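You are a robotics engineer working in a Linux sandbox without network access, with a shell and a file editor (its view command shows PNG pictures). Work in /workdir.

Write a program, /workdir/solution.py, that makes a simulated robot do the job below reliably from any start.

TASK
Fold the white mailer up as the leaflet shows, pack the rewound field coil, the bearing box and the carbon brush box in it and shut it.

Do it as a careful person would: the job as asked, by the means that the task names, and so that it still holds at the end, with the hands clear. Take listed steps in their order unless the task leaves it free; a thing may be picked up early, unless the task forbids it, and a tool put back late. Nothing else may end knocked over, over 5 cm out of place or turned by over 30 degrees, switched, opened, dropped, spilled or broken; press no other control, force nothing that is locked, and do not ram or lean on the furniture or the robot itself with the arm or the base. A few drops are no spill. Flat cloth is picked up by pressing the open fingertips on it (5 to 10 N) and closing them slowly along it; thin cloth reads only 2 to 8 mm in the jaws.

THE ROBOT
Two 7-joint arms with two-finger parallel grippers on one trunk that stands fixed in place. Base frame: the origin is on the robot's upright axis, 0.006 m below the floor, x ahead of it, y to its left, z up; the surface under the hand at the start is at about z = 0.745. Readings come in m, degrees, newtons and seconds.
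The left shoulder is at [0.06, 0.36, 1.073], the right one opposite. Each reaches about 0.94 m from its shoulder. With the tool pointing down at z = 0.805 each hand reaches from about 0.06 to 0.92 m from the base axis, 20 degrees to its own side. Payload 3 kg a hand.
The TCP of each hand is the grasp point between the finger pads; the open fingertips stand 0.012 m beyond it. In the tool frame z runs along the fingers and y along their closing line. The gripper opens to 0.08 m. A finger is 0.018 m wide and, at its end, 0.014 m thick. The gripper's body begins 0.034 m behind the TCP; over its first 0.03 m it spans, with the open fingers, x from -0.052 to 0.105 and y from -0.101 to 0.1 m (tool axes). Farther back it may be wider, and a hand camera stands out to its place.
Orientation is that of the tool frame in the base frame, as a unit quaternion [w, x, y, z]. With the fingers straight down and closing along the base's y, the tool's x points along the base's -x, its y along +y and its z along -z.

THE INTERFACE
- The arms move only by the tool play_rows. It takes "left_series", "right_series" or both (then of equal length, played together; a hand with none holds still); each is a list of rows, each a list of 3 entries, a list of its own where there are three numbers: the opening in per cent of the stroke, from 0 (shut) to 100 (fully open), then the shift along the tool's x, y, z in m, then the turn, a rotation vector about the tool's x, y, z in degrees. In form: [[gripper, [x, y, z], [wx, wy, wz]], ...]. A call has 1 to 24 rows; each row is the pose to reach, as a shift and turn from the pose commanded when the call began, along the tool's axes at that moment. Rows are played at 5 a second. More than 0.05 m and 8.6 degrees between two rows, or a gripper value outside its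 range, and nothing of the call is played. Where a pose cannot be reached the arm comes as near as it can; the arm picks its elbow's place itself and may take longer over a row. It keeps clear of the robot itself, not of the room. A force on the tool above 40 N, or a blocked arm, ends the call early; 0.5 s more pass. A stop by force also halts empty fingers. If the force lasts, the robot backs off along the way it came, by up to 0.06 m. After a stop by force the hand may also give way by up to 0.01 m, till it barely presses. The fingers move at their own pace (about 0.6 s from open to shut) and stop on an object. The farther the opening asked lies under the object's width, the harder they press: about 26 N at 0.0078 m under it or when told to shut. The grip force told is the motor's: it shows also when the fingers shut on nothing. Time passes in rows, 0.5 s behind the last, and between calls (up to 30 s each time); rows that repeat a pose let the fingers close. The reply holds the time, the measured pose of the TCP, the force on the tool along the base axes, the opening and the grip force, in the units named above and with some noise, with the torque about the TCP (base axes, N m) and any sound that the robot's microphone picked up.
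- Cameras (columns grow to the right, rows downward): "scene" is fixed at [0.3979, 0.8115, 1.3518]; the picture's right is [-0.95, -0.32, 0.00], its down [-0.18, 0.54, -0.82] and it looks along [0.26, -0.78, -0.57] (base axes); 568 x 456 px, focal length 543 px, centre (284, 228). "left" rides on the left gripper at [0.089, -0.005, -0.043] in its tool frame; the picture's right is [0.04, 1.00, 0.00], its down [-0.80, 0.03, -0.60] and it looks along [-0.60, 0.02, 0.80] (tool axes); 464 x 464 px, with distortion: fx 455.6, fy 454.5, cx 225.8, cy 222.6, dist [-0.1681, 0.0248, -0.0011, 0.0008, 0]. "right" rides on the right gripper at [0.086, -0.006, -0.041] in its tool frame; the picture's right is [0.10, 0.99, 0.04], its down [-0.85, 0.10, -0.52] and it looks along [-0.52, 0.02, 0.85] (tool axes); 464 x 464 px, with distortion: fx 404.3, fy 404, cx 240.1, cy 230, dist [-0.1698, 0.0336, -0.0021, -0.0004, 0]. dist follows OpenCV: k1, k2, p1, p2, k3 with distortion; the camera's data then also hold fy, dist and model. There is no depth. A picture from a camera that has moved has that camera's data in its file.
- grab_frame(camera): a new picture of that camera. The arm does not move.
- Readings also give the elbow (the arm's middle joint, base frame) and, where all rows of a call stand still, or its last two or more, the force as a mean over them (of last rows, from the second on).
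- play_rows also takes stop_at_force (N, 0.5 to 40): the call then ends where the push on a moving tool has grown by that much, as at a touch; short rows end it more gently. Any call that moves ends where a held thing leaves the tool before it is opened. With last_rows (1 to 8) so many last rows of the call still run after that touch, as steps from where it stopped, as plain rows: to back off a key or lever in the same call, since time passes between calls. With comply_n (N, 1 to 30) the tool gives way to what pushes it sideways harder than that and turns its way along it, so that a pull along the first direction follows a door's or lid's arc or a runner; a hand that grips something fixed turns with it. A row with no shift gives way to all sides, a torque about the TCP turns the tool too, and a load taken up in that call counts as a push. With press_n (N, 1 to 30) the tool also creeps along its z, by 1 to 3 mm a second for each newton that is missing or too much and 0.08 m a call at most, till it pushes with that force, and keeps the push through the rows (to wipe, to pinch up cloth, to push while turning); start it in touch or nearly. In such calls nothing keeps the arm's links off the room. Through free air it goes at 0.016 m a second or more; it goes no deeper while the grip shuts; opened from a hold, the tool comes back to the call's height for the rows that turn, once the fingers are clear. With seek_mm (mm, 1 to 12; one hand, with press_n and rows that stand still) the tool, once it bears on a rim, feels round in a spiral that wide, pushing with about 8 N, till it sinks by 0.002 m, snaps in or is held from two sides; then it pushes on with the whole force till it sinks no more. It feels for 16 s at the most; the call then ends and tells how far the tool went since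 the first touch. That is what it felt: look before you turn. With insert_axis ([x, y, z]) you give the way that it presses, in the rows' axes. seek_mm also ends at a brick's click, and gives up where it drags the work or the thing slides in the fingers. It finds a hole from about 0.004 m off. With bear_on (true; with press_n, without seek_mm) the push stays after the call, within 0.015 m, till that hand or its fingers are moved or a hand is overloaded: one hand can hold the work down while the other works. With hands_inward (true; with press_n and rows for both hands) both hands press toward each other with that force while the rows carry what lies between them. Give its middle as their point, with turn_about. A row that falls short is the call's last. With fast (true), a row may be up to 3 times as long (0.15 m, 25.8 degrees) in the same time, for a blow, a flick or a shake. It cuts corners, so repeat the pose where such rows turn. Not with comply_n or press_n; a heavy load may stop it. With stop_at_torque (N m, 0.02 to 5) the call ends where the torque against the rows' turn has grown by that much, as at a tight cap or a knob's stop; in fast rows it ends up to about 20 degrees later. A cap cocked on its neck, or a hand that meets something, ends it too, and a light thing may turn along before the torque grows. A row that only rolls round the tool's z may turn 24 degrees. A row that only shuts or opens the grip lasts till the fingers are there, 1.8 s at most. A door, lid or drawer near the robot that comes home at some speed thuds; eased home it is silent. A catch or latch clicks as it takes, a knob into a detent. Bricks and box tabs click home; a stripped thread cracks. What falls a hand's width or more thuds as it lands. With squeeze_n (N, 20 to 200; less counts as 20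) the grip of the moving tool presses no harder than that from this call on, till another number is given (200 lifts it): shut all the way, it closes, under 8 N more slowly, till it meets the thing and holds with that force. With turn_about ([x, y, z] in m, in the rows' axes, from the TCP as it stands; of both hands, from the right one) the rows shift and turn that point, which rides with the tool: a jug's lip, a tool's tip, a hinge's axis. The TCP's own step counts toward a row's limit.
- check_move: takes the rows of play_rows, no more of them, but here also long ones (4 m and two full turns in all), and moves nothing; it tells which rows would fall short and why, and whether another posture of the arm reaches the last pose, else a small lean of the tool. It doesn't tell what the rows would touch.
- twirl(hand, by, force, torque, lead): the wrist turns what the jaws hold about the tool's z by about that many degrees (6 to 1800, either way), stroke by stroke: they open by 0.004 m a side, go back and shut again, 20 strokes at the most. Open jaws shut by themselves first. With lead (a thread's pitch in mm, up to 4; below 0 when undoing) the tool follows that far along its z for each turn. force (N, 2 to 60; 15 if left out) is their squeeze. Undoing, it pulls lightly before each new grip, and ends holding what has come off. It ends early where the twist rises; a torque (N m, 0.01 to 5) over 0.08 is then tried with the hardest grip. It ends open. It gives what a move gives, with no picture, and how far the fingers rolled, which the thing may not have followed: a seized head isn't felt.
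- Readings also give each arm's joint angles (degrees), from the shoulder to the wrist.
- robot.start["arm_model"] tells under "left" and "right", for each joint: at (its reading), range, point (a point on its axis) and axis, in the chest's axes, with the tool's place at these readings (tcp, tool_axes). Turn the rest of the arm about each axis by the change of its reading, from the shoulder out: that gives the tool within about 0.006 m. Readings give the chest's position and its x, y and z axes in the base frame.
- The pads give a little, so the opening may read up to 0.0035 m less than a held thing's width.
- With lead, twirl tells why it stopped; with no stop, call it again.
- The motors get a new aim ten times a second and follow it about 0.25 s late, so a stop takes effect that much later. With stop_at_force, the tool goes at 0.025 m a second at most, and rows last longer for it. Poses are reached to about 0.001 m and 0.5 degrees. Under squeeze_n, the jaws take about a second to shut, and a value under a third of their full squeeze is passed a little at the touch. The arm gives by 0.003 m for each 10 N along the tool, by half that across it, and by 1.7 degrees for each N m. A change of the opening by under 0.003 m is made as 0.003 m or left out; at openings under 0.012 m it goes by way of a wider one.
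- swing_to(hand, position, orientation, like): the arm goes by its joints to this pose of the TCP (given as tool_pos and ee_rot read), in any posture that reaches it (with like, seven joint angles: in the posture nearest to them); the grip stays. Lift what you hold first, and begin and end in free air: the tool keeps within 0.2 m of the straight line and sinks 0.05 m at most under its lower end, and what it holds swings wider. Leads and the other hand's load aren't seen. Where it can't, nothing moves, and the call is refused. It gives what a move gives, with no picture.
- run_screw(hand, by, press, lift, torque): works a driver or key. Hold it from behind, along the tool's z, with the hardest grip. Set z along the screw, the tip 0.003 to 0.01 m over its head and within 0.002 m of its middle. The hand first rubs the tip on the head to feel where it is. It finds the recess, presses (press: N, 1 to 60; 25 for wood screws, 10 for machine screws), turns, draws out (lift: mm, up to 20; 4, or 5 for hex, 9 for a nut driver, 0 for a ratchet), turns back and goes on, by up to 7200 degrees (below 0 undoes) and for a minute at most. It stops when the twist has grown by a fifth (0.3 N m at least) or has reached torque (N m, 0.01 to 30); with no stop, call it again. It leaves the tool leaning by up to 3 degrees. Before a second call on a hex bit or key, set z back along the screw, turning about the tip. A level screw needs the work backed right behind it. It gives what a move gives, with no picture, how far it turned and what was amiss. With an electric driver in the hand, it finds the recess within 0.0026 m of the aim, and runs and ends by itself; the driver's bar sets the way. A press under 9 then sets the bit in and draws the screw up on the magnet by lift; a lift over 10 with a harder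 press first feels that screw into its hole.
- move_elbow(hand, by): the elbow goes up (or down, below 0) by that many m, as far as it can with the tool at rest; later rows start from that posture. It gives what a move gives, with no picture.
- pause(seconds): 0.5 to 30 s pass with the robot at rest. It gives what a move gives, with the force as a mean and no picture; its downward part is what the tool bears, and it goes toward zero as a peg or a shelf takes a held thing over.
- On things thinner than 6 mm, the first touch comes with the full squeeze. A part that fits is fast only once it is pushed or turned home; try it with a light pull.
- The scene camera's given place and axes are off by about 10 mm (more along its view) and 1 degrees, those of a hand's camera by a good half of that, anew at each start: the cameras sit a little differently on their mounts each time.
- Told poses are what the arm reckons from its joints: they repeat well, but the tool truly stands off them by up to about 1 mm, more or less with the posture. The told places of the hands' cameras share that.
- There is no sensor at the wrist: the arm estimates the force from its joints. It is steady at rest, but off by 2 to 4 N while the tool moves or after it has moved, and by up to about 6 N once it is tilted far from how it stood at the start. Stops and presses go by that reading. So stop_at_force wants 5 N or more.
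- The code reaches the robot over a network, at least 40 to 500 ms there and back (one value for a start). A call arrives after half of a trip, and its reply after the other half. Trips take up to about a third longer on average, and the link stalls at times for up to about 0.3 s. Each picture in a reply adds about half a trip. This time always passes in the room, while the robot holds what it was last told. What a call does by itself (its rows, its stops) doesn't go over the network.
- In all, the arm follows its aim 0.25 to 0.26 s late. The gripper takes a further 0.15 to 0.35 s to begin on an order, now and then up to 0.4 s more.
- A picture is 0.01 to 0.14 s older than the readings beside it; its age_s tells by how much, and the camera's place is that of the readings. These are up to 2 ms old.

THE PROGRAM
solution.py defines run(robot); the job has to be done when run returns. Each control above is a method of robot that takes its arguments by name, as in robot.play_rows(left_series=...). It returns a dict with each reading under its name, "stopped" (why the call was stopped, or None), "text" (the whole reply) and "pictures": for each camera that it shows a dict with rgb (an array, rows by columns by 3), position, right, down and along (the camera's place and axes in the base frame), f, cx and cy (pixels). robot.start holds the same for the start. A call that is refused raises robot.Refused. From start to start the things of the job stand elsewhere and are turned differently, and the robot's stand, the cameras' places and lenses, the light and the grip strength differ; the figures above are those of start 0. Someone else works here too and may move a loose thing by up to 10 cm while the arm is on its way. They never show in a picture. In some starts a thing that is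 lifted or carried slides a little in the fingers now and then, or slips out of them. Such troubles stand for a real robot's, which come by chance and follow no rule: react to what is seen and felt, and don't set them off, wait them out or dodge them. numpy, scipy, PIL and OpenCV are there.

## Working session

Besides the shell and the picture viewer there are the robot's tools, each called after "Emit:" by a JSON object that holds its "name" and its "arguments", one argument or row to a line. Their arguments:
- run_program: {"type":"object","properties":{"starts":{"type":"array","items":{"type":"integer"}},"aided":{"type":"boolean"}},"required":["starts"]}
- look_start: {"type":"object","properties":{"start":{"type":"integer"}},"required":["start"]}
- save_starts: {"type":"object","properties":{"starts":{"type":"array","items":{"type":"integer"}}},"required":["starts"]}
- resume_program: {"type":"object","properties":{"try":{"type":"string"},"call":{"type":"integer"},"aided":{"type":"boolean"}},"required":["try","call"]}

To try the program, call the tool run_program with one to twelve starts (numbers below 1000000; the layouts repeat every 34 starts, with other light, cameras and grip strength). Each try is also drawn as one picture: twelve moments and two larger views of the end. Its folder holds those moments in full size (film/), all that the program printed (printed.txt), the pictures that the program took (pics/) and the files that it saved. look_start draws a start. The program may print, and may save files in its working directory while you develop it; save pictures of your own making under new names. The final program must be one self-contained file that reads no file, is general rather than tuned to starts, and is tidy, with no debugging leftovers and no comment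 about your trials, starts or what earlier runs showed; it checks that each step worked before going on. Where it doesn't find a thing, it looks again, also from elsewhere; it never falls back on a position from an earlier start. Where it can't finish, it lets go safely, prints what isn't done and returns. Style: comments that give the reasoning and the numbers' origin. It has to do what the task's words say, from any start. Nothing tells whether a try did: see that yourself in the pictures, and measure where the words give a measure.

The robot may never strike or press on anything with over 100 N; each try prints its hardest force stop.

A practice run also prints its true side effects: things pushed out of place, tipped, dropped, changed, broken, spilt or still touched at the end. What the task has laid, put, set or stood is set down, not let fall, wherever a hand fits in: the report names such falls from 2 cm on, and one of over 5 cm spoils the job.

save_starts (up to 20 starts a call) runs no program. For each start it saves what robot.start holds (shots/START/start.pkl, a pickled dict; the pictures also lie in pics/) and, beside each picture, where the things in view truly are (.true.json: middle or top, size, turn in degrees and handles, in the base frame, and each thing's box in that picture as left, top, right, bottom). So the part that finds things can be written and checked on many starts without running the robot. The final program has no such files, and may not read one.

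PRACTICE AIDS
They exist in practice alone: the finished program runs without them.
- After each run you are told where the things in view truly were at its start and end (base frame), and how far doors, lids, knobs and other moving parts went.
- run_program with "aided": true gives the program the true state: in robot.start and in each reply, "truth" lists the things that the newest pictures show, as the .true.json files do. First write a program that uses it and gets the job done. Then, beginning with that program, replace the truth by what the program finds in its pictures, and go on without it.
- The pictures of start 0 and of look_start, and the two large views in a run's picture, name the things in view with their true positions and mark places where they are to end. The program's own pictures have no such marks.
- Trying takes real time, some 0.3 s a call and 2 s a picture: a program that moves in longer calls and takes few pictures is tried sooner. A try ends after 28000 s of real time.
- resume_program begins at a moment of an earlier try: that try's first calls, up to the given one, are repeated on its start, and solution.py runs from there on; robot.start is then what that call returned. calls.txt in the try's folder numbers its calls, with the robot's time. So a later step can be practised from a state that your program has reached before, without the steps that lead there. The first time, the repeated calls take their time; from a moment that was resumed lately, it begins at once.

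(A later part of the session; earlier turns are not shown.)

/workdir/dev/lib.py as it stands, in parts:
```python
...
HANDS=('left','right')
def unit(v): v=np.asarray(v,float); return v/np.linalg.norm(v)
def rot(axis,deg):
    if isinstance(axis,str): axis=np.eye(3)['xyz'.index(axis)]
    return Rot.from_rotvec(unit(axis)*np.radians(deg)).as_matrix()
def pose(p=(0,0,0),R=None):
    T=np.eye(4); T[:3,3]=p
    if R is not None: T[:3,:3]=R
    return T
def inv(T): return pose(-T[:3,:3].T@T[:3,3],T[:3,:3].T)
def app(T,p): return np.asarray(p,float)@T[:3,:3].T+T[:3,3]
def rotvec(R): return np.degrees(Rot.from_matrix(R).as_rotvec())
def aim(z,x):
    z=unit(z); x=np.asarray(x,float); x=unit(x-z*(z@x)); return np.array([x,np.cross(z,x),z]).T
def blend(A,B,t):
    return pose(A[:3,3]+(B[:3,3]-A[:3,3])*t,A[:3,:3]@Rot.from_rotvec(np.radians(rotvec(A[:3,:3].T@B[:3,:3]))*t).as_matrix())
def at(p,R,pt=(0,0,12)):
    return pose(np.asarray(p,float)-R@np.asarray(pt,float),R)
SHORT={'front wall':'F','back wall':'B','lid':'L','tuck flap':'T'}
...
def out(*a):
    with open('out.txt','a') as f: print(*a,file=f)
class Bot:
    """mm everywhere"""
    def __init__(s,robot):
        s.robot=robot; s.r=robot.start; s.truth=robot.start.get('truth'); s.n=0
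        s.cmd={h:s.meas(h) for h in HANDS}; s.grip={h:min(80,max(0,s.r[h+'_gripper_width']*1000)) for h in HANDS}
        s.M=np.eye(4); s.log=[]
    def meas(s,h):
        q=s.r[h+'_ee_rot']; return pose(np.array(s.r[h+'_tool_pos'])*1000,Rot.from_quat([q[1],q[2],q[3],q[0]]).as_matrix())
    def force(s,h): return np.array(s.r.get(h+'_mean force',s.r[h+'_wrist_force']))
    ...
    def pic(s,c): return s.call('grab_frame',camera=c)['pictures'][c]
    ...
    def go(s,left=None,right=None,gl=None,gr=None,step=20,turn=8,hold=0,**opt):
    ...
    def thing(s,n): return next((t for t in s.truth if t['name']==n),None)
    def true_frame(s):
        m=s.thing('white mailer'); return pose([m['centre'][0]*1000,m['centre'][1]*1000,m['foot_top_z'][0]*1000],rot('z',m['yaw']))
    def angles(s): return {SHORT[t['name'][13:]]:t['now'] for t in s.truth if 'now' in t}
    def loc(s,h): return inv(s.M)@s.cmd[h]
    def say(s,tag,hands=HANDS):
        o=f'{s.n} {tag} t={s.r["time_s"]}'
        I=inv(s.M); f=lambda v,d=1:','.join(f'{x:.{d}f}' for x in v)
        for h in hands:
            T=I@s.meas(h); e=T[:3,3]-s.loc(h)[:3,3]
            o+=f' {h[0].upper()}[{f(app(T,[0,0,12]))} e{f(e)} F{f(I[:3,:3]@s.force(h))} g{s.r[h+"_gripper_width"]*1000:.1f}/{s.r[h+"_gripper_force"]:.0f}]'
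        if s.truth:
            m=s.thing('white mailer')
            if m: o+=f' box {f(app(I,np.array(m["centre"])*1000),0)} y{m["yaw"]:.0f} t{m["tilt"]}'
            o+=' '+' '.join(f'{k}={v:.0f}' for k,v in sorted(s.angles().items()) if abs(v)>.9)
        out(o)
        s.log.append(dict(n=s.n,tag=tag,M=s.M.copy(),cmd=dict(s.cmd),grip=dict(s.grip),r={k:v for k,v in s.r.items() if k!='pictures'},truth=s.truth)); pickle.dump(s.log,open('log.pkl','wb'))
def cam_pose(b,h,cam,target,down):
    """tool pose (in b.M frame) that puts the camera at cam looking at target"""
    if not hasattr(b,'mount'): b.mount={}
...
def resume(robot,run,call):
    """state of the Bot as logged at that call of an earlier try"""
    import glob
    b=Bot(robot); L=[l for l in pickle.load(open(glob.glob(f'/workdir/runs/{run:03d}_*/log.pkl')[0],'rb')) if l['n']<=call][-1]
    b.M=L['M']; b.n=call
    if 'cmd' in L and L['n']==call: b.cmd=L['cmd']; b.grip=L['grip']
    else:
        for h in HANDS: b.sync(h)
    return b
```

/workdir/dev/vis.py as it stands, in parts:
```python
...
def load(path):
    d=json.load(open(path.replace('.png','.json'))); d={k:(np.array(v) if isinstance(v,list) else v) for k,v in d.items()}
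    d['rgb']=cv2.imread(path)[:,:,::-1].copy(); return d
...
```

View /workdir/tmp/a.png

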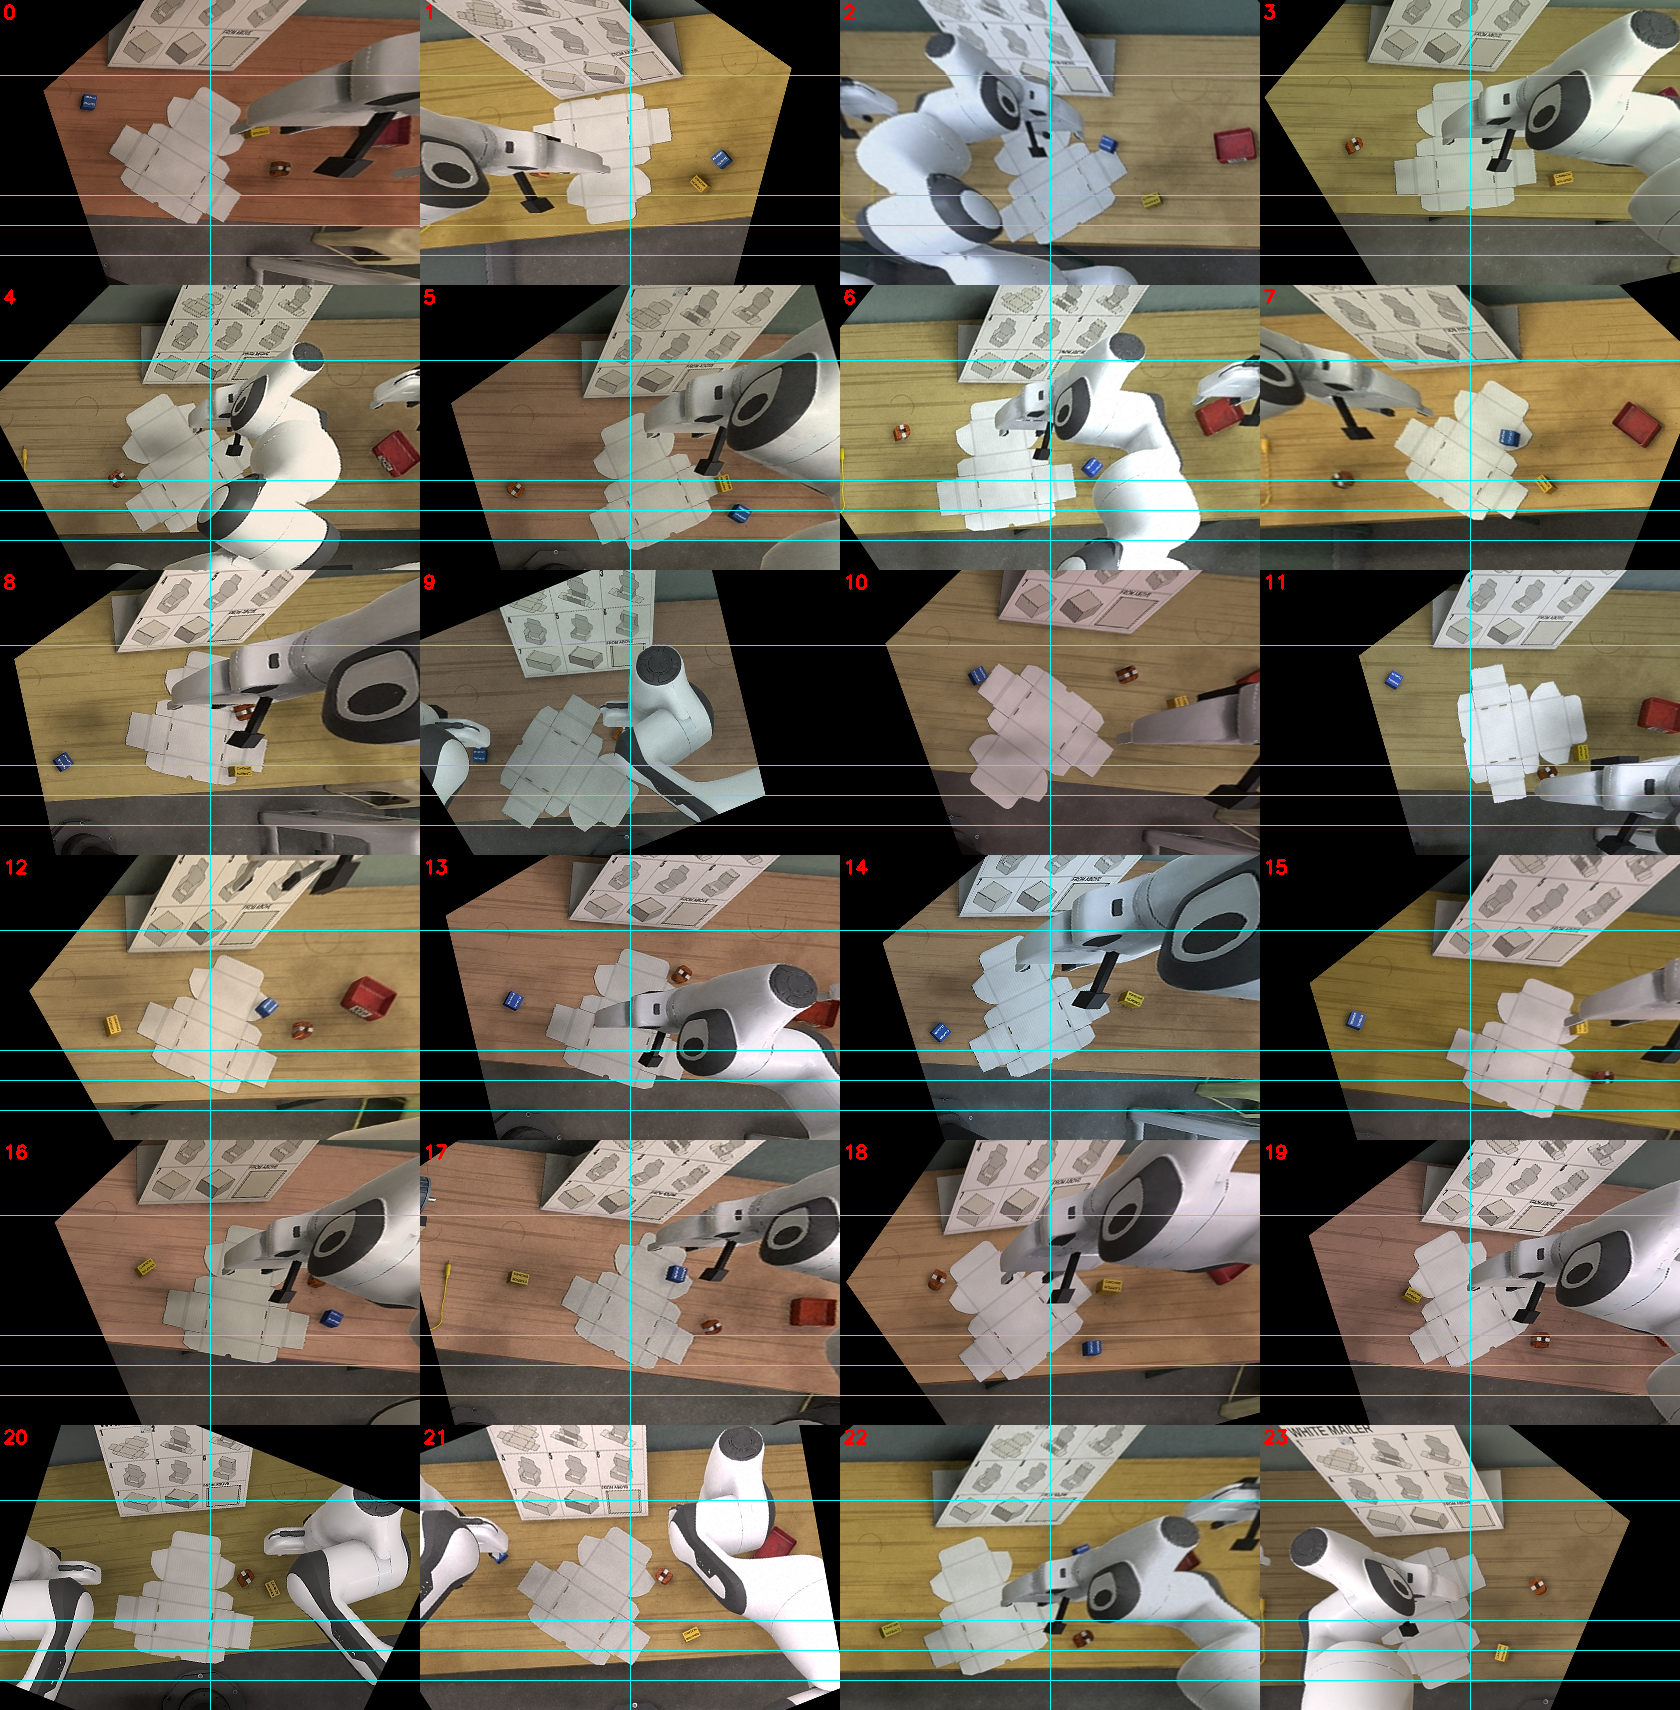

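```bash
cd /workdir
cat > solution.py <<'E'
import sys; sys.path.insert(0,'/workdir/dev')
from lib import *
def run(robot):
    b=Bot(robot)
    R0=aim([0,0,-1],[1,0,0]); X=40
    inner=[0,-47,12]
    P=lambda z,a,y=-40:at([X,y,z],rot('x',a)@R0,inner)
    def st(tag):
        T=inv(b.M)@b.meas('right'); p=app(T,[0,b.r['right_gripper_width']*500,12]); F=b.angles()['F']
        q=rot('x',F)@(p-[X,-61.5,1.5]); b.say(f'{tag} padrel {q[1]:.1f} {q[2]:.1f} F{F}',['right'])
    for v in (0,1):
        b.M=b.true_frame()
        b.go(right=P(60,1.5),step=40,gr=80)
        b.go(right=P(10,1.5)); b.go(right=P(-4,1.5),step=3,hold=2); st('down')
        if v==0:
            b.go(gr=71,hold=3); st('close')
            for a in (0,-1,-2,-3,-4,-4,-4,-5,-6,-7,-8,-9,-10,-12):
                b.go(right=P(-4,a),turn=3); st(f'a{a}')
                if b.angles()['F']<1.5 and a<-3: break
        else:
            b.go(gr=71,hold=1); st('close')
            b.go(right=[P(-4,a) for a in (-5,-12,-19,-26)],gr=[68,65,61,57]); st('fast')
        b.go(right=P(80,0)); st('up')
E
```

```text
(no output)
```

Emit:
{"name": "run_program", "arguments": {
  "starts": [3],
  "aided": true
}}

```text
start 3: the program ran to its end; ended at 27 s after 24 calls; force stops 1, the hardest at 48 N; side effects: none; picture: runs/014_start3/film.png
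truly, at the start (base frame, m): white mailer middle [0.573, 0.029, 0.738], turned -86.0 degrees; rewound field coil middle [0.665, 0.396, 0.746], turned -65.0 degrees; white mailer inside top [0.577, 0.029, 0.739], turned -86.0 degrees; bearing box middle [0.654, -0.335, 0.745], turned 16.0 degrees; carbon brush box middle [0.542, -0.275, 0.745], turned -79.0 degrees; white mailer left inner wall middle [0.56, 0.228, 0.738], turned to 0.0 degrees (shut 90.0, open 0.0); white mailer left wall top middle [0.562, 0.193, 0.738], turned to 0.0 degrees (shut 90.0, open 0.0); white mailer left outer wall middle [0.565, 0.159, 0.738], turned to 0.0 degrees (shut 90.0, open 0.0); white mailer left front ear middle [0.474, 0.145, 0.738], turned to -0.0 degrees (shut 90.0, open 0.0); white mailer left back ear middle [0.657, 0.157, 0.738], turned to 0.0 degrees (shut 90.0, open 0.0); white mailer right inner wall middle [0.587, -0.17, 0.738], turned to 0.0 degrees (shut 90.0, open 0.0); white mailer right wall top middle [0.585, -0.136, 0.738], turned to 0.0 degrees (shut 90.0, open 0.0); white mailer right outer wall middle [0.582, -0.101, 0.738], turned to 0.0 degrees (shut 90.0, open 0.0); white mailer right front ear middle [0.49, -0.099, 0.738], turned to -0.0 degrees (shut 90.0, open 0.0); white mailer right back ear middle [0.673, -0.087, 0.738], turned to 0.0 degrees (shut 90.0, open 0.0); white mailer left lid wing middle [0.751, 0.152, 0.738], turned to 0.0 degrees (shut 90.0, open 0.0)
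truly, at the end (base frame, m): white mailer middle [0.581, 0.031, 0.738], turned -86.0 degrees; rewound field coil middle [0.665, 0.396, 0.746], turned -65.0 degrees; white mailer inside top [0.585, 0.031, 0.739], turned -86.0 degrees; white mailer front wall middle [0.489, 0.025, 0.738], turned to 1.0 degrees (shut 90.0, open 0.0); white mailer right front ear middle [0.498, -0.097, 0.738], turned to 0.0 degrees (shut 90.0, open 0.0); white mailer right outer wall middle [0.59, -0.099, 0.738], turned to 0.0 degrees (shut 90.0, open 0.0); white mailer left front ear middle [0.482, 0.147, 0.738], turned to 0.0 degrees (shut 90.0, open 0.0); white mailer back wall middle [0.674, 0.037, 0.738], turned to -0.0 degrees (shut 90.0, open 0.0); white mailer left outer wall middle [0.573, 0.161, 0.738], turned to 0.0 degrees (shut 90.0, open 0.0); white mailer right back ear middle [0.681, -0.085, 0.738], turned to 0.1 degrees (shut 90.0, open 0.0); white mailer left wall top middle [0.57, 0.195, 0.738], turned to -0.0 degrees (shut 90.0, open 0.0); white mailer left back ear middle [0.665, 0.159, 0.738], turned to 0.0 degrees (shut 90.0, open 0.0); white mailer left inner wall middle [0.568, 0.23, 0.738], turned to -0.0 degrees (shut 90.0, open 0.0); white mailer lid middle [0.766, 0.043, 0.738], turned to 0.0 degrees (shut 90.0, open 0.0); white mailer right lid wing middle [0.774, -0.067, 0.738], turned to 0.0 degrees (shut 90.0, open 0.0); white mailer left lid wing middle [0.759, 0.154, 0.738], turned to 0.0 degrees (shut 90.0, open 0.0)
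truly, parts that move: white mailer left inner wall turns from 90 (shut) to 0 (open) degrees: 0 at the start, 0 to 0 on the way, -0 at the end; white mailer left wall top turns from 90 (shut) to 0 (open) degrees: 0 at the start, 0 to 0 on the way, -0 at the end; white mailer left outer wall turns from 90 (shut) to 0 (open) degrees: 0 at the start, 0 to 0.1 on the way, 0 at the end; white mailer left front ear turns from 90 (shut) to 0 (open) degrees: -0 at the start, -0 to -0 on the way, 0 at the end; white mailer left back ear turns from 90 (shut) to 0 (open) degrees: 0 at the start, 0 to 0 on the way, 0 at the end; white mailer right inner wall turns from 90 (shut) to 0 (open) degrees: 0 at the start, 0 to 0 on the way, -0 at the end; white mailer right wall top turns from 90 (shut) to 0 (open) degrees: 0 at the start, 0 to 0 on the way, -0 at the end; white mailer right outer wall turns from 90 (shut) to 0 (open) degrees: 0 at the start, 0 to 0.1 on the way, 0 at the end
```

```bash
/workdir/last
```

```text
/workdir/runs/014_start3/
3 down padrel -64.1 -0.2 F0.0 t=6.1 R[40.2,-85.9,2.5 e0.2,1.1,7.7 F2.6,-4.1,16.9 g79.6/0] box 0,1,2 y-86 t0 
4 close padrel -60.7 -0.2 F0.0 t=7.8 R[39.9,-86.2,2.5 e-0.1,0.7,7.7 F3.0,-4.4,18.0 g72.0/3] box 0,2,2 y-86 t0 
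5 a0 padrel -60.7 -0.1 F0.7 t=8.6 R[39.9,-86.2,2.8 e-0.1,0.6,6.8 F3.5,-4.7,15.1 g72.0/3] box -1,2,2 y-86 t0 
6 a-1 padrel -60.7 -0.4 F1.8 t=9.4 R[39.8,-86.3,3.2 e-0.2,0.4,6.4 F2.7,-5.0,15.0 g71.6/3] box -1,2,2 y-86 t0 F=2
7 a-2 padrel -60.5 0.0 F2.9 t=10.1 R[39.7,-86.1,4.1 e-0.3,0.6,6.5 F3.1,-5.1,15.5 g71.6/4] box -1,2,2 y-86 t0 F=3
8 a-3 padrel -60.6 0.0 F3.9 t=10.9 R[39.8,-86.1,4.6 e-0.2,0.5,6.2 F2.3,-5.7,14.7 g71.6/3] box -1,2,2 y-86 t0 F=4
9 a-4 padrel -60.6 0.3 F5.1 t=11.7 R[39.5,-86.0,5.4 e-0.5,0.6,6.2 F2.5,-5.6,13.4 g71.6/3] box -1,3,2 y-86 t0 F=5
10 a-4 padrel -60.6 0.3 F5.1 t=12.4 R[39.5,-86.0,5.4 e-0.5,0.6,6.2 F2.5,-5.5,13.3 g71.6/3] box -1,3,2 y-86 t0 F=5
11 a-4 padrel -60.6 0.3 F5.1 t=13.2 R[39.5,-86.0,5.4 e-0.5,0.6,6.2 F2.4,-5.6,13.3 g71.6/3] box -1,3,2 y-86 t0 F=5
12 a-5 padrel -60.4 0.2 F6.2 t=13.9 R[39.5,-85.8,6.0 e-0.4,0.7,5.9 F1.7,-5.1,13.4 g71.6/3] box -1,3,2 y-86 t0 F=6
13 a-6 padrel -60.4 0.3 F7.2 t=14.7 R[39.6,-85.7,6.5 e-0.3,0.7,5.7 F2.5,-6.0,14.0 g71.6/2] box -1,3,2 y-86 t0 F=7
14 a-7 padrel -60.4 0.4 F8.2 t=15.4 R[39.5,-85.6,7.2 e-0.5,0.7,5.5 F3.7,-5.6,14.7 g71.6/2] box -1,3,2 y-86 t0 F=8
15 a-8 padrel -60.4 0.5 F9.1 t=16.2 R[39.4,-85.4,7.7 e-0.6,0.7,5.2 F2.6,-4.4,14.3 g71.6/2] box -1,3,2 y-86 t0 F=9
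16 a-9 padrel -60.4 1.0 F10.6 t=16.9 R[39.4,-85.2,8.8 e-0.6,0.9,5.5 F2.2,-5.5,14.4 g71.6/2] box -1,3,2 y-86 t0 F=11
17 a-10 padrel -57.4 12.9 F0.0 t=17.7 R[39.5,-84.4,9.2 e-0.6,1.6,5.1 F2.3,-2.2,14.0 g69.8/0] box -1,3,2 y-86 t0 
18 up padrel -61.4 78.3 F0.0 t=19.2 R[39.9,-87.6,79.7 e-0.1,-0.6,-0.3 F-0.2,-1.5,1.1 g70.6/0] box -1,2,2 y-86 t0 
21 down padrel -64.7 -0.5 F0.0 t=23.6 R[39.9,-86.7,2.1 e-0.1,0.3,7.3 F4.7,-3.0,19.9 g79.2/0] box 0,1,2 y-86 t0 
22 close padrel -61.8 -0.5 F0.0 t=24.7 R[39.6,-86.4,2.1 e-0.5,0.5,7.3 F4.5,-3.0,19.9 g73.8/7] box 0,1,2 y-86 t0 
   ! 23 {'stopped': 'stopped in row 2 (right hand): the force on the tool passed its limit at 48 N (the readings are from after the stop); the commanded pose is now the measured one'}
23 fast padrel -60.8 1.1 F1.0 t=25.6 R[39.2,-86.2,3.7 e0.0,0.0,0.0 F1.3,-0.8,1.3 g72.0/1] box -1,6,2 y-86 t0 F=1
24 up padrel -55.1 77.6 F1.0 t=26.9 R[40.7,-86.8,80.0 e0.7,0.2,0.0 F0.7,-1.0,0.8 g56.9/0] box -1,6,2 y-86 t0 F=1
```

```bash
cd /workdir && cat > dev/kin.py <<'E'
from lib import *
AM=pickle.load(open('/workdir/shots/0/start.pkl','rb'))['arm_model']
CH=np.array([0,0,1073.])
def _rod(a,t):
    K=np.array([[0,-a[2],a[1]],[a[2],0,-a[0]],[-a[1],a[0],0]]); return np.eye(3)+np.sin(t)*K+(1-np.cos(t))*K@K
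class Arm:
    def __init__(s,h):
        m=AM[h]; s.q0=np.array(m['at']); s.lim=np.array(m['range']); s.P=np.array(m['point'])*1000+CH; s.A=np.array([unit(a) for a in m['axis']])
        ax=np.array(m['tool_axes']); s.T0=pose(np.array(m['tcp'])*1000+CH,aim(ax[2],ax[0]))
    def fk(s,q):
        T=np.eye(4); P=[];A=[]
        for i in range(7):
            P.append(app(T,s.P[i])); A.append(T[:3,:3]@s.A[i])
            R=_rod(s.A[i],np.radians(q[i]-s.q0[i])); T=T@pose(s.P[i]-R@s.P[i],R)
        return T@s.T0,np.array(P),np.array(A)
    def ik(s,T,q,it=30,null=0.0):
        q=np.array(q,float)
        for k in range(it):
            X,P,A=s.fk(q); e=np.r_[(T[:3,3]-X[:3,3])/1000,.3*np.radians(rotvec(T[:3,:3]@X[:3,:3].T))]
            if np.linalg.norm(e)<1e-5 and k>0: break
            J=np.vstack([np.cross(A,(X[:3,3]-P)/1000).T,.3*A.T]); w=np.ones(7)
            for _ in range(3):
                Jw=J*w; Ji=Jw.T@np.linalg.inv(Jw@Jw.T+1e-5*np.eye(6)); d=np.degrees(Ji@e)*w
                if null and k==0:
                    g=np.clip(s.lim[:,0]+25-q,0,None)-np.clip(q-s.lim[:,1]+25,0,None); d+=w*((np.eye(7)-Ji@Jw)@(g*null))
                bad=((q+d>s.lim[:,1])&(q>=s.lim[:,1]-1e-6))|((q+d<s.lim[:,0])&(q<=s.lim[:,0]+1e-6))
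                if not bad.any(): break
                w[bad]=0
            d*=min(1,10/max(1e-9,abs(d).max())); q=np.clip(q+d,s.lim[:,0],s.lim[:,1])
        return q,np.linalg.norm(e)*1000
    def follow(s,T,q,null=0.0):
        X=s.fk(q)[0]; D=inv(X)@T; n=int(max(np.linalg.norm(D[:3,3])/30,np.linalg.norm(rotvec(D[:3,:3]))/8))+1
        for i in range(n): q,e=s.ik(blend(X,T,(i+1)/n),q,null=null)
        return q,e
ARM={h:Arm(h) for h in HANDS}
E
cd dev; python3 - <<'E'
from kin import *
np.set_printoptions(suppress=True,precision=0,linewidth=200)
# how well does minimum-norm IK predict the robot's own posture?
for run in ('009_start3','011_start3','010_start3'):
    L=pickle.load(open(f'../runs/{run}/log.pkl','rb')); s=pickle.load(open('../shots/3/start.pkl','rb'))
    for h in HANDS:
        q=np.array(s[h+'_joint angles'])
        for l in (L[0],L[-1]):
            qr=np.array(l['r'][h+'_joint angles']); T=ARM[h].fk(qr)[0]
            if h=='left' and l is L[0] and run[:3]!='010': q,e=ARM[h].follow(l['M']@at([-150,0,150],aim([0,0,-1],[-1,0,0])),q)
            q,e=ARM[h].follow(T,q); print(run,h,qr,q,(T[:3,3]-np.array(l['r'][h+'_tool_pos'])*1000))
a=ARM['right']
for bx in (390,480,570):
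    M=pose([bx,0,742],rot('z',-90))
    for t in (20,45,70):
      o=[]
      for p in ([215,0,5],[40,0,70],[125,200,5],[125,-40,100]):
        q=a.q0
        q,e=a.follow(M@at([200,0,150],rot('y',45)@aim([0,0,-1],[0,-1,0])),q)
        q,e=a.follow(M@at(p,rot('y',t)@aim([0,0,-1],[-1,0,0])),q); o+=[q,round(e)]
      print(bx,t,*o)
E
```

```text
009_start3 left [  -6.   39.   37.  109.    1.   46. -154.] [  -5.   38.   35.  109.    2.   46. -155.] [-0. -0.  0.]
009_start3 left [  -2.   49.   31.  106.   -2.   38. -155.] [  -1.   49.   31.  106.   -1.   38. -156.] [ 0. -1. -0.]
009_start3 right [ 27.  17.  16. 136. -13.  27.  50.] [ 26.  17.  16. 136. -13.  27.  50.] [ 0. -0. -0.]
009_start3 right [ 81.  33. -39. 139. -44.  -4.  90.] [ 68.  30. -28. 134. -72.   2. 112.] [ 1. -1.  0.]
011_start3 left [  -1.   55.   30.   94.   -5.   43. -155.] [  -4.   56.   33.   94.   -9.   44. -153.] [-1.  0. -0.]
011_start3 left [  -5.   45.   34.  118.   -3.   28. -149.] [  -7.   46.   36.  118.   -7.   28. -147.] [ 0.  1. -1.]
011_start3 right [  6.   1.   5. 123.  -0.  56.  10.] [  6.   1.   5. 123.  -0.  56.  10.] [ 0.  0. -0.]
011_start3 right [-67. -61. 129. 150.   2. -29.  76.] [ -32.   75.   66.  146. -145.   83.  119.] [ 0.  0. -0.]
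010_start3 left [  59.    3.  -14.  148.  107.    0. -149.] [  62.    3.  -16.  148.  107.    0. -149.] [ 0. -0. -0.]
010_start3 left [  59.    3.  -14.  148.  107.    0. -149.] [  62.    3.  -16.  148.  107.    0. -149.] [-0. -0. -0.]
010_start3 right [ 23.  36.  13. 124. -24.  21. -37.] [ 22.  36.  14. 124. -26.  21. -36.] [ 1. -0.  0.]
010_start3 right [  7.  37.  30. 104.  -3.  67. -56.] [  6.  37.  31. 104.  -4.  67. -56.] [-0.  0. -0.]
390 20 [ 33.  19.  -6. 152.  91.  20.  28.] 0 [ 46.  14.   2. 146.  69.  14.  71.] 0 [ 39.  38. -16. 118.  62.  31.  61.] 0 [ 37.  -2.   5. 162.  67.  16.  68.] 0
390 45 [ 23.  23. -13. 152.  95.  49.  10.] 0 [ 38.  15.  -0. 146. 107.  36.  27.] 0 [ 26.  39. -11. 116.  85.  50.  34.] 0 [ 34.  -0.  -5. 161.  98.  39.  27.] 0
390 70 [ 13.  36. -16. 145.  90.  79.  -0.] 0 [ 29.  23.  -4. 147. 112.  68.  10.] 0 [ 16.  48. -10. 112.  94.  75.  22.] 0 [ 25.  12. -13. 160. 100.  71.   9.] 0
480 20 [ 27.  25.  -7. 140.  72.  23.  42.] 0 [ 42.  21.  -3. 134.  55.  20.  77.] 0 [ 33.  48. -17.  99.  54.  39.  69.] 0 [ 31.   7.   1. 149.  54.  21.  72.] 0
480 45 [ 15.  28.  -8. 138.  85.  48.  19.] 0 [ 27.  22.   3. 134.  93.  37.  35.] 0 [19. 49. -8. 98. 75. 51. 45.] 0 [ 23.   9.  -1. 148.  87.  41.  33.] 0
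480 70 [  4.  39.  -8. 132.  85.  76.  10.] 0 [ 18.  29.   2. 134. 103.  64.  18.] 0 [ 8. 56. -3. 93. 86. 72. 32.] 0 [ 14.  19.  -4. 146.  94.  70.  16.] 0
570 20 [ 25.  32. -10. 126.  59.  29.  52.] 0 [ 39.  30.  -9. 119.  48.  29.  80.] 0 [ 28.  61. -18.  74.  47.  50.  77.] 0 [ 31.  17.  -6. 135.  46.  28.  74.] 0
570 45 [ 10.  36.  -4. 123.  76.  49.  29.] 0 [ 21.  31.   4. 120.  80.  39.  45.] 0 [14. 62. -6. 74. 65. 57. 57.] 0 [ 16.  19.   1. 133.  78.  43.  40.] 0
570 70 [ -2.  45.  -2. 116.  81.  74.  19.] 0 [ 10.  37.   7. 118.  94.  61.  26.] 0 [ 3. 70.  2. 66. 78. 72. 46.] 0 [  6.  27.   2. 131.  89.  68.  24.] 0
```

```bash
cd /workdir && cat > dev/geo.py <<'E'
from kin import *
import cv2
def mir(p): return [(-x,y) for x,y in p[::-1]]
def flip(p): return [(x,-y) for x,y in p[::-1]]
ear=[(94.7,64.5),(148,64.5),(151,67.7),(151,106.5),(126.5,120),(94.7,122)]
wing=[(87,126.5),(96,128),(104,132),(113,139),(122,148.5),(131,161),(141,176.6),(141,217.7),(87,237)]
tk=[(83,244),(83,279),(81.3,287.3),(76.6,294.2),(69.7,298.9),(61.4,300.5)]
# name: parent, hinge point, hinge axis, outline
PAN={'base':(None,None,None,[(98,-61.5),(98,61.5),(-98,61.5),(-98,-61.5)]),
 'F':('base',(0,-61.5),(-1,0),[(95,-124),(95,-61.5),(-95,-61.5),(-95,-124)]),
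 'B':('base',(0,61.5),(1,0),[(95,61.5),(95,124),(-95,124),(-95,61.5)]),
 'L':('B',(0,124),(1,0),[(87,124),(87,244),(-87,244),(-87,124)]),
 'T':('L',(0,244),(1,0),tk+mir(tk))}
for c,s in (('r',1),('l',-1)):
    m=(lambda p:p) if s>0 else mir
    for n,par,x,p in (('fe','F',94.7,flip(ear)),('be','B',94.7,ear),('w','L',87,wing),('o','base',98,[(98,-63),(161.5,-63),(161.5,63),(98,63)]),('t',c+'o',161.5,[(161.5,-59),(168.3,-59),(168.3,59),(161.5,59)]),('i',c+'t',168.3,[(168.3,-59),(228.5,-55.8),(228.5,55.8),(168.3,59)])):
        PAN[c+n]=(par,(s*x,0),(0,-s),m(p))
def frames(ang):
    F={}
    for n,(par,p,a,_) in PAN.items():
        if par is None: F[n]=np.eye(4); continue
        R=rot([*a,0],ang.get(n,0)); c=np.array([*p,1.5]); F[n]=F[par]@pose(c-R@c,R)
    return F
def prism(A,B):
    n=len(A); return [A,B]+[np.array([A[i],A[(i+1)%n],B[(i+1)%n],B[i]]) for i in range(n)]
def rect(x0,x1,y0,y1,z): return np.array([[x0,y0,z],[x1,y0,z],[x1,y1,z],[x0,y1,z]],float)
def ring(r,z): return np.array([[r*np.cos(t),r*np.sin(t),z] for t in np.arange(8)*np.pi/4])
def hand_faces(w):
    f=prism(rect(-22,22,-101,101,-34),rect(-30,30,-101,101,-100))+prism(ring(32,-100),ring(32,-107))+prism(ring(45,-107),ring(45,-260))+prism(rect(75,105,-15,15,-34),rect(75,105,-15,15,-66))+prism(rect(82,96,-7,7,-55),rect(25,39,-7,7,-100))
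    for s in (1,-1): f+=prism(rect(-9,9,s*w/2,s*(w/2+14),12),rect(-10.5,10.5,s*w/2,s*(w/2+26),-34))
    return f
def card_faces(ang):
    F=frames(ang); f=[]
    for n,(_,_,_,p) in PAN.items():
        p=np.array(p,float); f+=[(app(F[n],q),(215,225,235)) for q in prism(np.c_[p,0*p[:,0]],np.c_[p,0*p[:,0]+3])]
    return f
def render(faces,view,up=(0,0,1),centre=(0,30,90),S=420,sc=.8):
    z=unit(view); x=unit(np.cross(z,up)); R=np.array([x,np.cross(z,x),z]); im=np.full((S,S,3),40,np.uint8); zb=np.full((S,S),1e9); Y,X=np.mgrid[:S,:S]
    for P,col in faces:
        Q=(P-centre)@R.T*sc+[S/2,S/2,0]; n=np.cross(Q-Q[0],np.roll(Q,-1,0)-Q[0]).sum(0)
        if abs(n[2])<1e-3*np.linalg.norm(n) or not n.any(): continue
        n=unit(n); m=np.zeros((S,S),np.uint8); pts=np.round(Q[:,:2]*16).astype(np.int32); cv2.fillPoly(m,[pts],1,shift=4); cv2.polylines(m,[pts],True,2,shift=4)
        i=np.nonzero(m); d=np.clip(Q[0,2]-(n[0]*(i[1]-Q[0,0])+n[1]*(i[0]-Q[0,1]))/n[2],Q[:,2].min(),Q[:,2].max()); k=d<zb[i]; i=(i[0][k],i[1][k]); zb[i]=d[k]
        im[i]=np.array(col)*(.55+.45*abs(n@unit([.3,.5,.8])))*np.where(m[i]==2,.5,1)[:,None]
    return im
def scene(ang,hands,box=np.eye(4),**k):
    f=[(app(box,p),c) for p,c in card_faces(ang)]+[(rect(-300,300,-110,330,-.5),(60,90,120))]
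    for (T,w),c in zip(hands,((120,200,120),(120,120,230))): f+=[(app(T,p),c) for p in hand_faces(w)]
    return [render(f,v,u,**k) for v,u in (((0.02,1,-.08),(0,0,1)),((-1,0.02,-.08),(0,0,1)),((0.01,0.02,-1),(0,1,0)),((.5,.8,-.7),(0,0,1)))]
if __name__=='__main__':
    import sys,glob
    L=pickle.load(open(glob.glob(f'/workdir/runs/{int(sys.argv[1]):03d}_*/log.pkl')[0],'rb')); rows=[]; ang={}
    for l in L:
        ang.update(l.get('ang',{}))
        if str(l['n']) in sys.argv[2:]:
            I=inv(l['M']); hs=[]
            for h in HANDS:
                q=l['r'][h+'_ee_rot']; hs.append((I@pose(np.array(l['r'][h+'_tool_pos'])*1000,Rot.from_quat([q[1],q[2],q[3],q[0]]).as_matrix()),l['r'][h+'_gripper_width']*1000))
            im=np.hstack(scene(ang,hs,I@l['box'])); cv2.putText(im,f"{l['n']} {l['tag']}",(3,15),0,.5,(0,255,255)); rows.append(im)
    cv2.imwrite('/workdir/tmp/a.png',np.vstack(rows))
E
python3 - <<'E'
s=open('/workdir/dev/lib.py').read()
s=s.replace("""    def angles(s): return {SHORT[t['name'][13:]]:t['now'] for t in s.truth if 'now' in t}
""","""    def angles(s):
        a={SHORT[t['name'][13:]]:t['now'] for t in s.truth if 'now' in t}; s.ang.update(a); return a
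    def true_box(s,flat=False):
        K={'front wall':(0,-61.5),'back wall':(0,61.5),'left outer wall':(-98,0),'right outer wall':(98,0)}
        A=[(0,0,1.5)]; B=[s.thing('white mailer')['centre']]
        for n,p in K.items():
            t=s.thing('white mailer '+n)
            if t: A.append((*p,1.5)); B.append(t['pivot'])
        A=np.array(A); B=np.array(B)*1000
        if np.linalg.matrix_rank(A-A.mean(0))<2: return s.true_frame()
        R=Rot.align_vectors(B-B.mean(0),A-A.mean(0))[0].as_matrix()
        if flat: R=rot('z',np.degrees(np.arctan2(R[1,0],R[0,0])))
        T=pose(B.mean(0)-R@A.mean(0),R)
        if flat and s.M[2,3]: T[2,3]=s.M[2,3]
        return T
""").replace("s.M=np.eye(4); s.log=[]","s.M=np.eye(4); s.log=[]; s.ang={}")
s=s.replace("""            if m: o+=f' box {f(app(I,np.array(m["centre"])*1000),0)} y{m["yaw"]:.0f} t{m["tilt"]}'""","""            if m: box=s.true_box(); o+=f' box {f((I@box)[:3,3],0)}/{f(rotvec((I@box)[:3,:3]),0)}'""")
s=s.replace("        if s.truth:\n            m=","        box=s.M\n        if s.truth:\n            m=").replace("tag=tag,M=s.M.copy(),","tag=tag,M=s.M.copy(),box=box,ang=dict(s.ang),")
s=s.replace("""o+=f' {h[0].upper()}[{f(app(T,[0,0,12]))} e{f(e)} F{f(I[:3,:3]@s.force(h))}""","""o+=f' {h[0].upper()}[{f(app(T,[0,0,12]),0)} e{np.linalg.norm(e):.1f} F{f(I[:3,:3]@s.force(h),0)}""")
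s=s.replace("""o=f'{s.n} {tag} t={s.r["time_s"]}'""","""o=f'{s.n} {tag}'""").replace("if abs(v)>.9)","if abs(v-old.get(k,0))>1.4)").replace("            o+=' '+' '.join(f'{k}={v:.0f}'","            old=dict(s.shown); s.shown.update({k:v for k,v in s.angles().items() if abs(v-old.get(k,0))>1.4})\n            o+=' '+' '.join(f'{k}={v:.0f}'").replace("s.ang={}","s.ang={}; s.shown={}")
s=s.replace("b.M=L['M']; b.n=call","b.M=L['M']; b.n=call; b.ang=L.get('ang',{})").replace("f'{x:.{d}f}'","f'{round(x,d)+0.:.{d}f}'")
open('/workdir/dev/lib.py','w').write(s)
E
cat > dev/steps.py <<'E'
from lib import *
H={1:'right',-1:'left'}; G={1:'gr',-1:'gl'}
DOWN=[0,0,-1]
def tool(s,cam,tilt=0,roll=0,yaw=0):
    """cam: where the camera points with the tool upright: 0 outward, 90 to the robot, 180 inward, -90 away"""
    c=np.radians(cam); return rot('x',roll)@rot('z',s*yaw)@rot('y',s*tilt)@aim(DOWN,[s*np.cos(c),-np.sin(c),0])
def mv(b,s,P,g=None,**k): return b.go(**{H[s]:P,G[s]:g},**k)
def cs(a): return np.cos(np.radians(a)),np.sin(np.radians(a))
def touch(p,R,n,w=0):
    """pose whose fingertips' nearest corner along -n lies on the plane through p; the tips' middle lies over p"""
    n=unit(n); C=np.array([[x,y,0] for x in (-9,9) for y in (-14-w/2,14+w/2)])@R.T
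    return at(np.array(p,float)-n*(C@n).min(),R)
def reframe(b): b.M=b.true_box(True)
def lift(b,s,dz=60,g=None): mv(b,s,pose([0,0,dz])@b.loc(H[s]),g)
def press(b,s,x,y,R,w=0,n=15):
    mv(b,s,[touch([x,y,70],R,[0,0,1],w),touch([x,y,8],R,[0,0,1],w)],w,step=30)
    mv(b,s,touch([x,y,3-n/2.6],R,[0,0,1],w),step=2.5)
def front(b):
    RH=tool(-1,180,45,yaw=55)
    R=lambda a:tool(1,180,35,roll=20-min(a,135)*.45)
    def arc(a,r):
        c,s=cs(a); return at([45,-61.5-r*c-1.5*s,1.5+r*s-1.5*c],R(a),[0,-40,12])
    b.go(left=[at([-200,0,200],tool(-1,90,45)),at([-60,60,120],RH)],right=[at([200,0,200],tool(1,90,45)),pose([60,0,120])@arc(-25,60)],gl=0,gr=80,step=40)
    press(b,-1,-30,25,RH)
    mv(b,1,[pose([0,-20,60])@arc(-25,60),pose([0,-20,0])@arc(-25,60),arc(-25,60)]); b.say('under')
    for a0,a1 in ((-20,0),(0,30),(30,60),(60,100),(100,135)):
        mv(b,1,[arc(a,54) for a in np.linspace(a0,a1,6)]); b.say(f'a{a1}',['right'])
    mv(b,1,[arc(a,54) for a in np.linspace(135,50,12)])
    b.go(left=[pose([0,0,30])@b.loc('left'),at([-150,0,180],RH)],right=[pose([0,0,50])@b.loc('right'),at([200,0,150],tool(1,180,45))]); b.say('front done')
def wallgrip(s,a=90,x=55,r=55):
    c,sn=cs(a); return at([s*x,-61.5-r*c,1.5+r*sn],tool(s,0,15,roll=90-a),[0,0,0])
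def pinch(b,s,a=75):
    mv(b,s,[pose([0,0,70])@wallgrip(s,a),wallgrip(s,a)],80,step=30)
    mv(b,s,None,0,hold=2); b.say('pinched',[H[s]])
def about(p,axis,deg):
    R=rot(axis,deg); p=np.array(p,float); return pose(p-R@p,R)
def back1(b):
    pinch(b,-1); W=wallgrip(-1,75)
    mv(b,-1,about([0,300,0],'x',-16)@W,step=10); b.say('lifted',['left'])
    R=tool(1,180,50)
    def arc(a,r=135):
        c,s=cs(a); return touch([127,61.5+r*c+1.5*s,1.5+r*s-1.5*c],R,[0,s,-c])
    mv(b,1,[at([190,196,80],R),at([175,196,10],R),at([127,196,10],R)],0); b.say('under')
    mv(b,-1,pose([0,0,-2])@W,step=10); b.say('lowered')
    for a0,a1 in ((10,40),(40,85)):
        mv(b,1,[arc(a) for a in np.linspace(a0,a1,8)]); b.say(f'a{a1}')
    mv(b,1,[arc(a) for a in np.linspace(85,25,8)]); b.say('released')
    mv(b,-1,None,80); lift(b,-1); b.say('free')
    reframe(b)
    mv(b,-1,at([-180,0,120],tool(-1,0,15)))
    press(b,-1,-180,0,tool(-1,0,15),80,20); b.say('held')
    for a0,a1 in ((25,90),(90,120),(120,140)):
        mv(b,1,[arc(a) for a in np.linspace(a0,a1,8)]); b.say(f'a{a1}')
    mv(b,1,[arc(a) for a in np.linspace(140,55,12)]+[pose([80,0,0])@arc(55)]); b.say('released')
E
cat > solution.py <<'E'
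import sys; sys.path.insert(0,'/workdir/dev')
from steps import *
def run(robot):
    b=Bot(robot); b.M=b.true_frame(); b.M[2,3]+=.4; reframe(b)
    R=tool(-1,90)
    press(b,-1,-20,60,R,80,10)
    mv(b,-1,pose([0,-35,0])@about([0,0,0],'z',-4)@b.loc('left'),step=6); b.say('dragged',['left']); lift(b,-1); reframe(b)
    front(b); reframe(b); b.pic('scene')
    mv(b,-1,[at([-200,0,180],tool(-1,90,30)),at([-100,-60,150],tool(-1,0,15))])
    back1(b); b.pic('scene')
E
```

```text
(no output)
```

Emit:
{"name": "run_program", "arguments": {
  "starts": [3],
  "aided": true
}}

```text
start 3: the program ran to its end; ended at 73 s after 35 calls; force stops 7, the hardest at 49 N; side effects: mb box left inner is still touched; picture: runs/015_start3/film.png
truly, at the start (base frame, m): white mailer middle [0.573, 0.029, 0.738], turned -86.0 degrees; rewound field coil middle [0.665, 0.396, 0.746], turned -65.0 degrees; white mailer inside top [0.577, 0.029, 0.739], turned -86.0 degrees; bearing box middle [0.654, -0.335, 0.745], turned 16.0 degrees; carbon brush box middle [0.542, -0.275, 0.745], turned -79.0 degrees; white mailer left inner wall middle [0.56, 0.228, 0.738], turned to 0.0 degrees (shut 90.0, open 0.0); white mailer left wall top middle [0.562, 0.193, 0.738], turned to 0.0 degrees (shut 90.0, open 0.0); white mailer left outer wall middle [0.565, 0.159, 0.738], turned to 0.0 degrees (shut 90.0, open 0.0); white mailer left front ear middle [0.474, 0.145, 0.738], turned to -0.0 degrees (shut 90.0, open 0.0); white mailer left back ear middle [0.657, 0.157, 0.738], turned to 0.0 degrees (shut 90.0, open 0.0); white mailer right inner wall middle [0.587, -0.17, 0.738], turned to 0.0 degrees (shut 90.0, open 0.0); white mailer right wall top middle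 [0.585, -0.136, 0.738], turned to 0.0 degrees (shut 90.0, open 0.0); white mailer right outer wall middle [0.582, -0.101, 0.738], turned to 0.0 degrees (shut 90.0, open 0.0); white mailer right front ear middle [0.49, -0.099, 0.738], turned to -0.0 degrees (shut 90.0, open 0.0); white mailer right back ear middle [0.673, -0.087, 0.738], turned to 0.0 degrees (shut 90.0, open 0.0); white mailer left lid wing middle [0.751, 0.152, 0.738], turned to 0.0 degrees (shut 90.0, open 0.0)
truly, at the end (base frame, m): white mailer middle [0.583, 0.031, 0.738], turned -83.0 degrees; rewound field coil middle [0.665, 0.396, 0.746], turned -65.0 degrees; white mailer inside top [0.587, 0.031, 0.739], turned -83.0 degrees; bearing box middle [0.654, -0.335, 0.745], turned 16.0 degrees; white mailer left inner wall middle [0.56, 0.229, 0.738], turned to 0.0 degrees (shut 90.0, open 0.0); white mailer left wall top middle [0.564, 0.194, 0.738], turned to -0.0 degrees (shut 90.0, open 0.0); white mailer left outer wall middle [0.568, 0.16, 0.738], turned to -0.0 degrees (shut 90.0, open 0.0); white mailer left back ear middle [0.66, 0.163, 0.738], turned to 0.1 degrees (shut 90.0, open 0.0); white mailer left front ear middle [0.478, 0.141, 0.738], turned to 0.1 degrees (shut 90.0, open 0.0); white mailer right lid wing middle [0.781, -0.057, 0.738], turned to 0.0 degrees (shut 90.0, open 0.0); white mailer right back ear middle [0.689, -0.08, 0.738], turned to 0.0 degrees (shut 90.0, open 0.0); white mailer right inner wall middle [0.607, -0.167, 0.738], turned to -0.0 degrees (shut 90.0, open 0.0); white mailer right wall top middle [0.603, -0.133, 0.738], turned to -0.0 degrees (shut 90.0, open 0.0); white mailer left lid wing middle [0.754, 0.163, 0.738], turned to 0.0 degrees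 (shut 90.0, open 0.0); white mailer right outer wall middle [0.599, -0.098, 0.738], turned to 0.0 degrees (shut 90.0, open 0.0); white mailer back wall middle [0.676, 0.042, 0.738], turned to 0.0 degrees (shut 90.0, open 0.0)
truly, parts that move: white mailer left inner wall turns from 90 (shut) to 0 (open) degrees: 0 at the start, 0 to 0 on the way, 0 at the end; white mailer left wall top turns from 90 (shut) to 0 (open) degrees: 0 at the start, 0 to 0 on the way, -0 at the end; white mailer left outer wall turns from 90 (shut) to 0 (open) degrees: 0 at the start, 0 to 0.1 on the way, -0 at the end; white mailer left front ear turns from 90 (shut) to 0 (open) degrees: -0 at the start, -0 to 0.1 on the way, 0.1 at the end; white mailer left back ear turns from 90 (shut) to 0 (open) degrees: 0 at the start, 0 to 0.1 on the way, 0.1 at the end; white mailer right inner wall turns from 90 (shut) to 0 (open) degrees: 0 at the start, 0 to 0 on the way, -0 at the end; white mailer right wall top turns from 90 (shut) to 0 (open) degrees: 0 at the start, 0 to 0 on the way, -0 at the end; white mailer right outer wall turns from 90 (shut) to 0 (open) degrees: 0 at the start, 0 to 0 on the way, 0 at the end
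```

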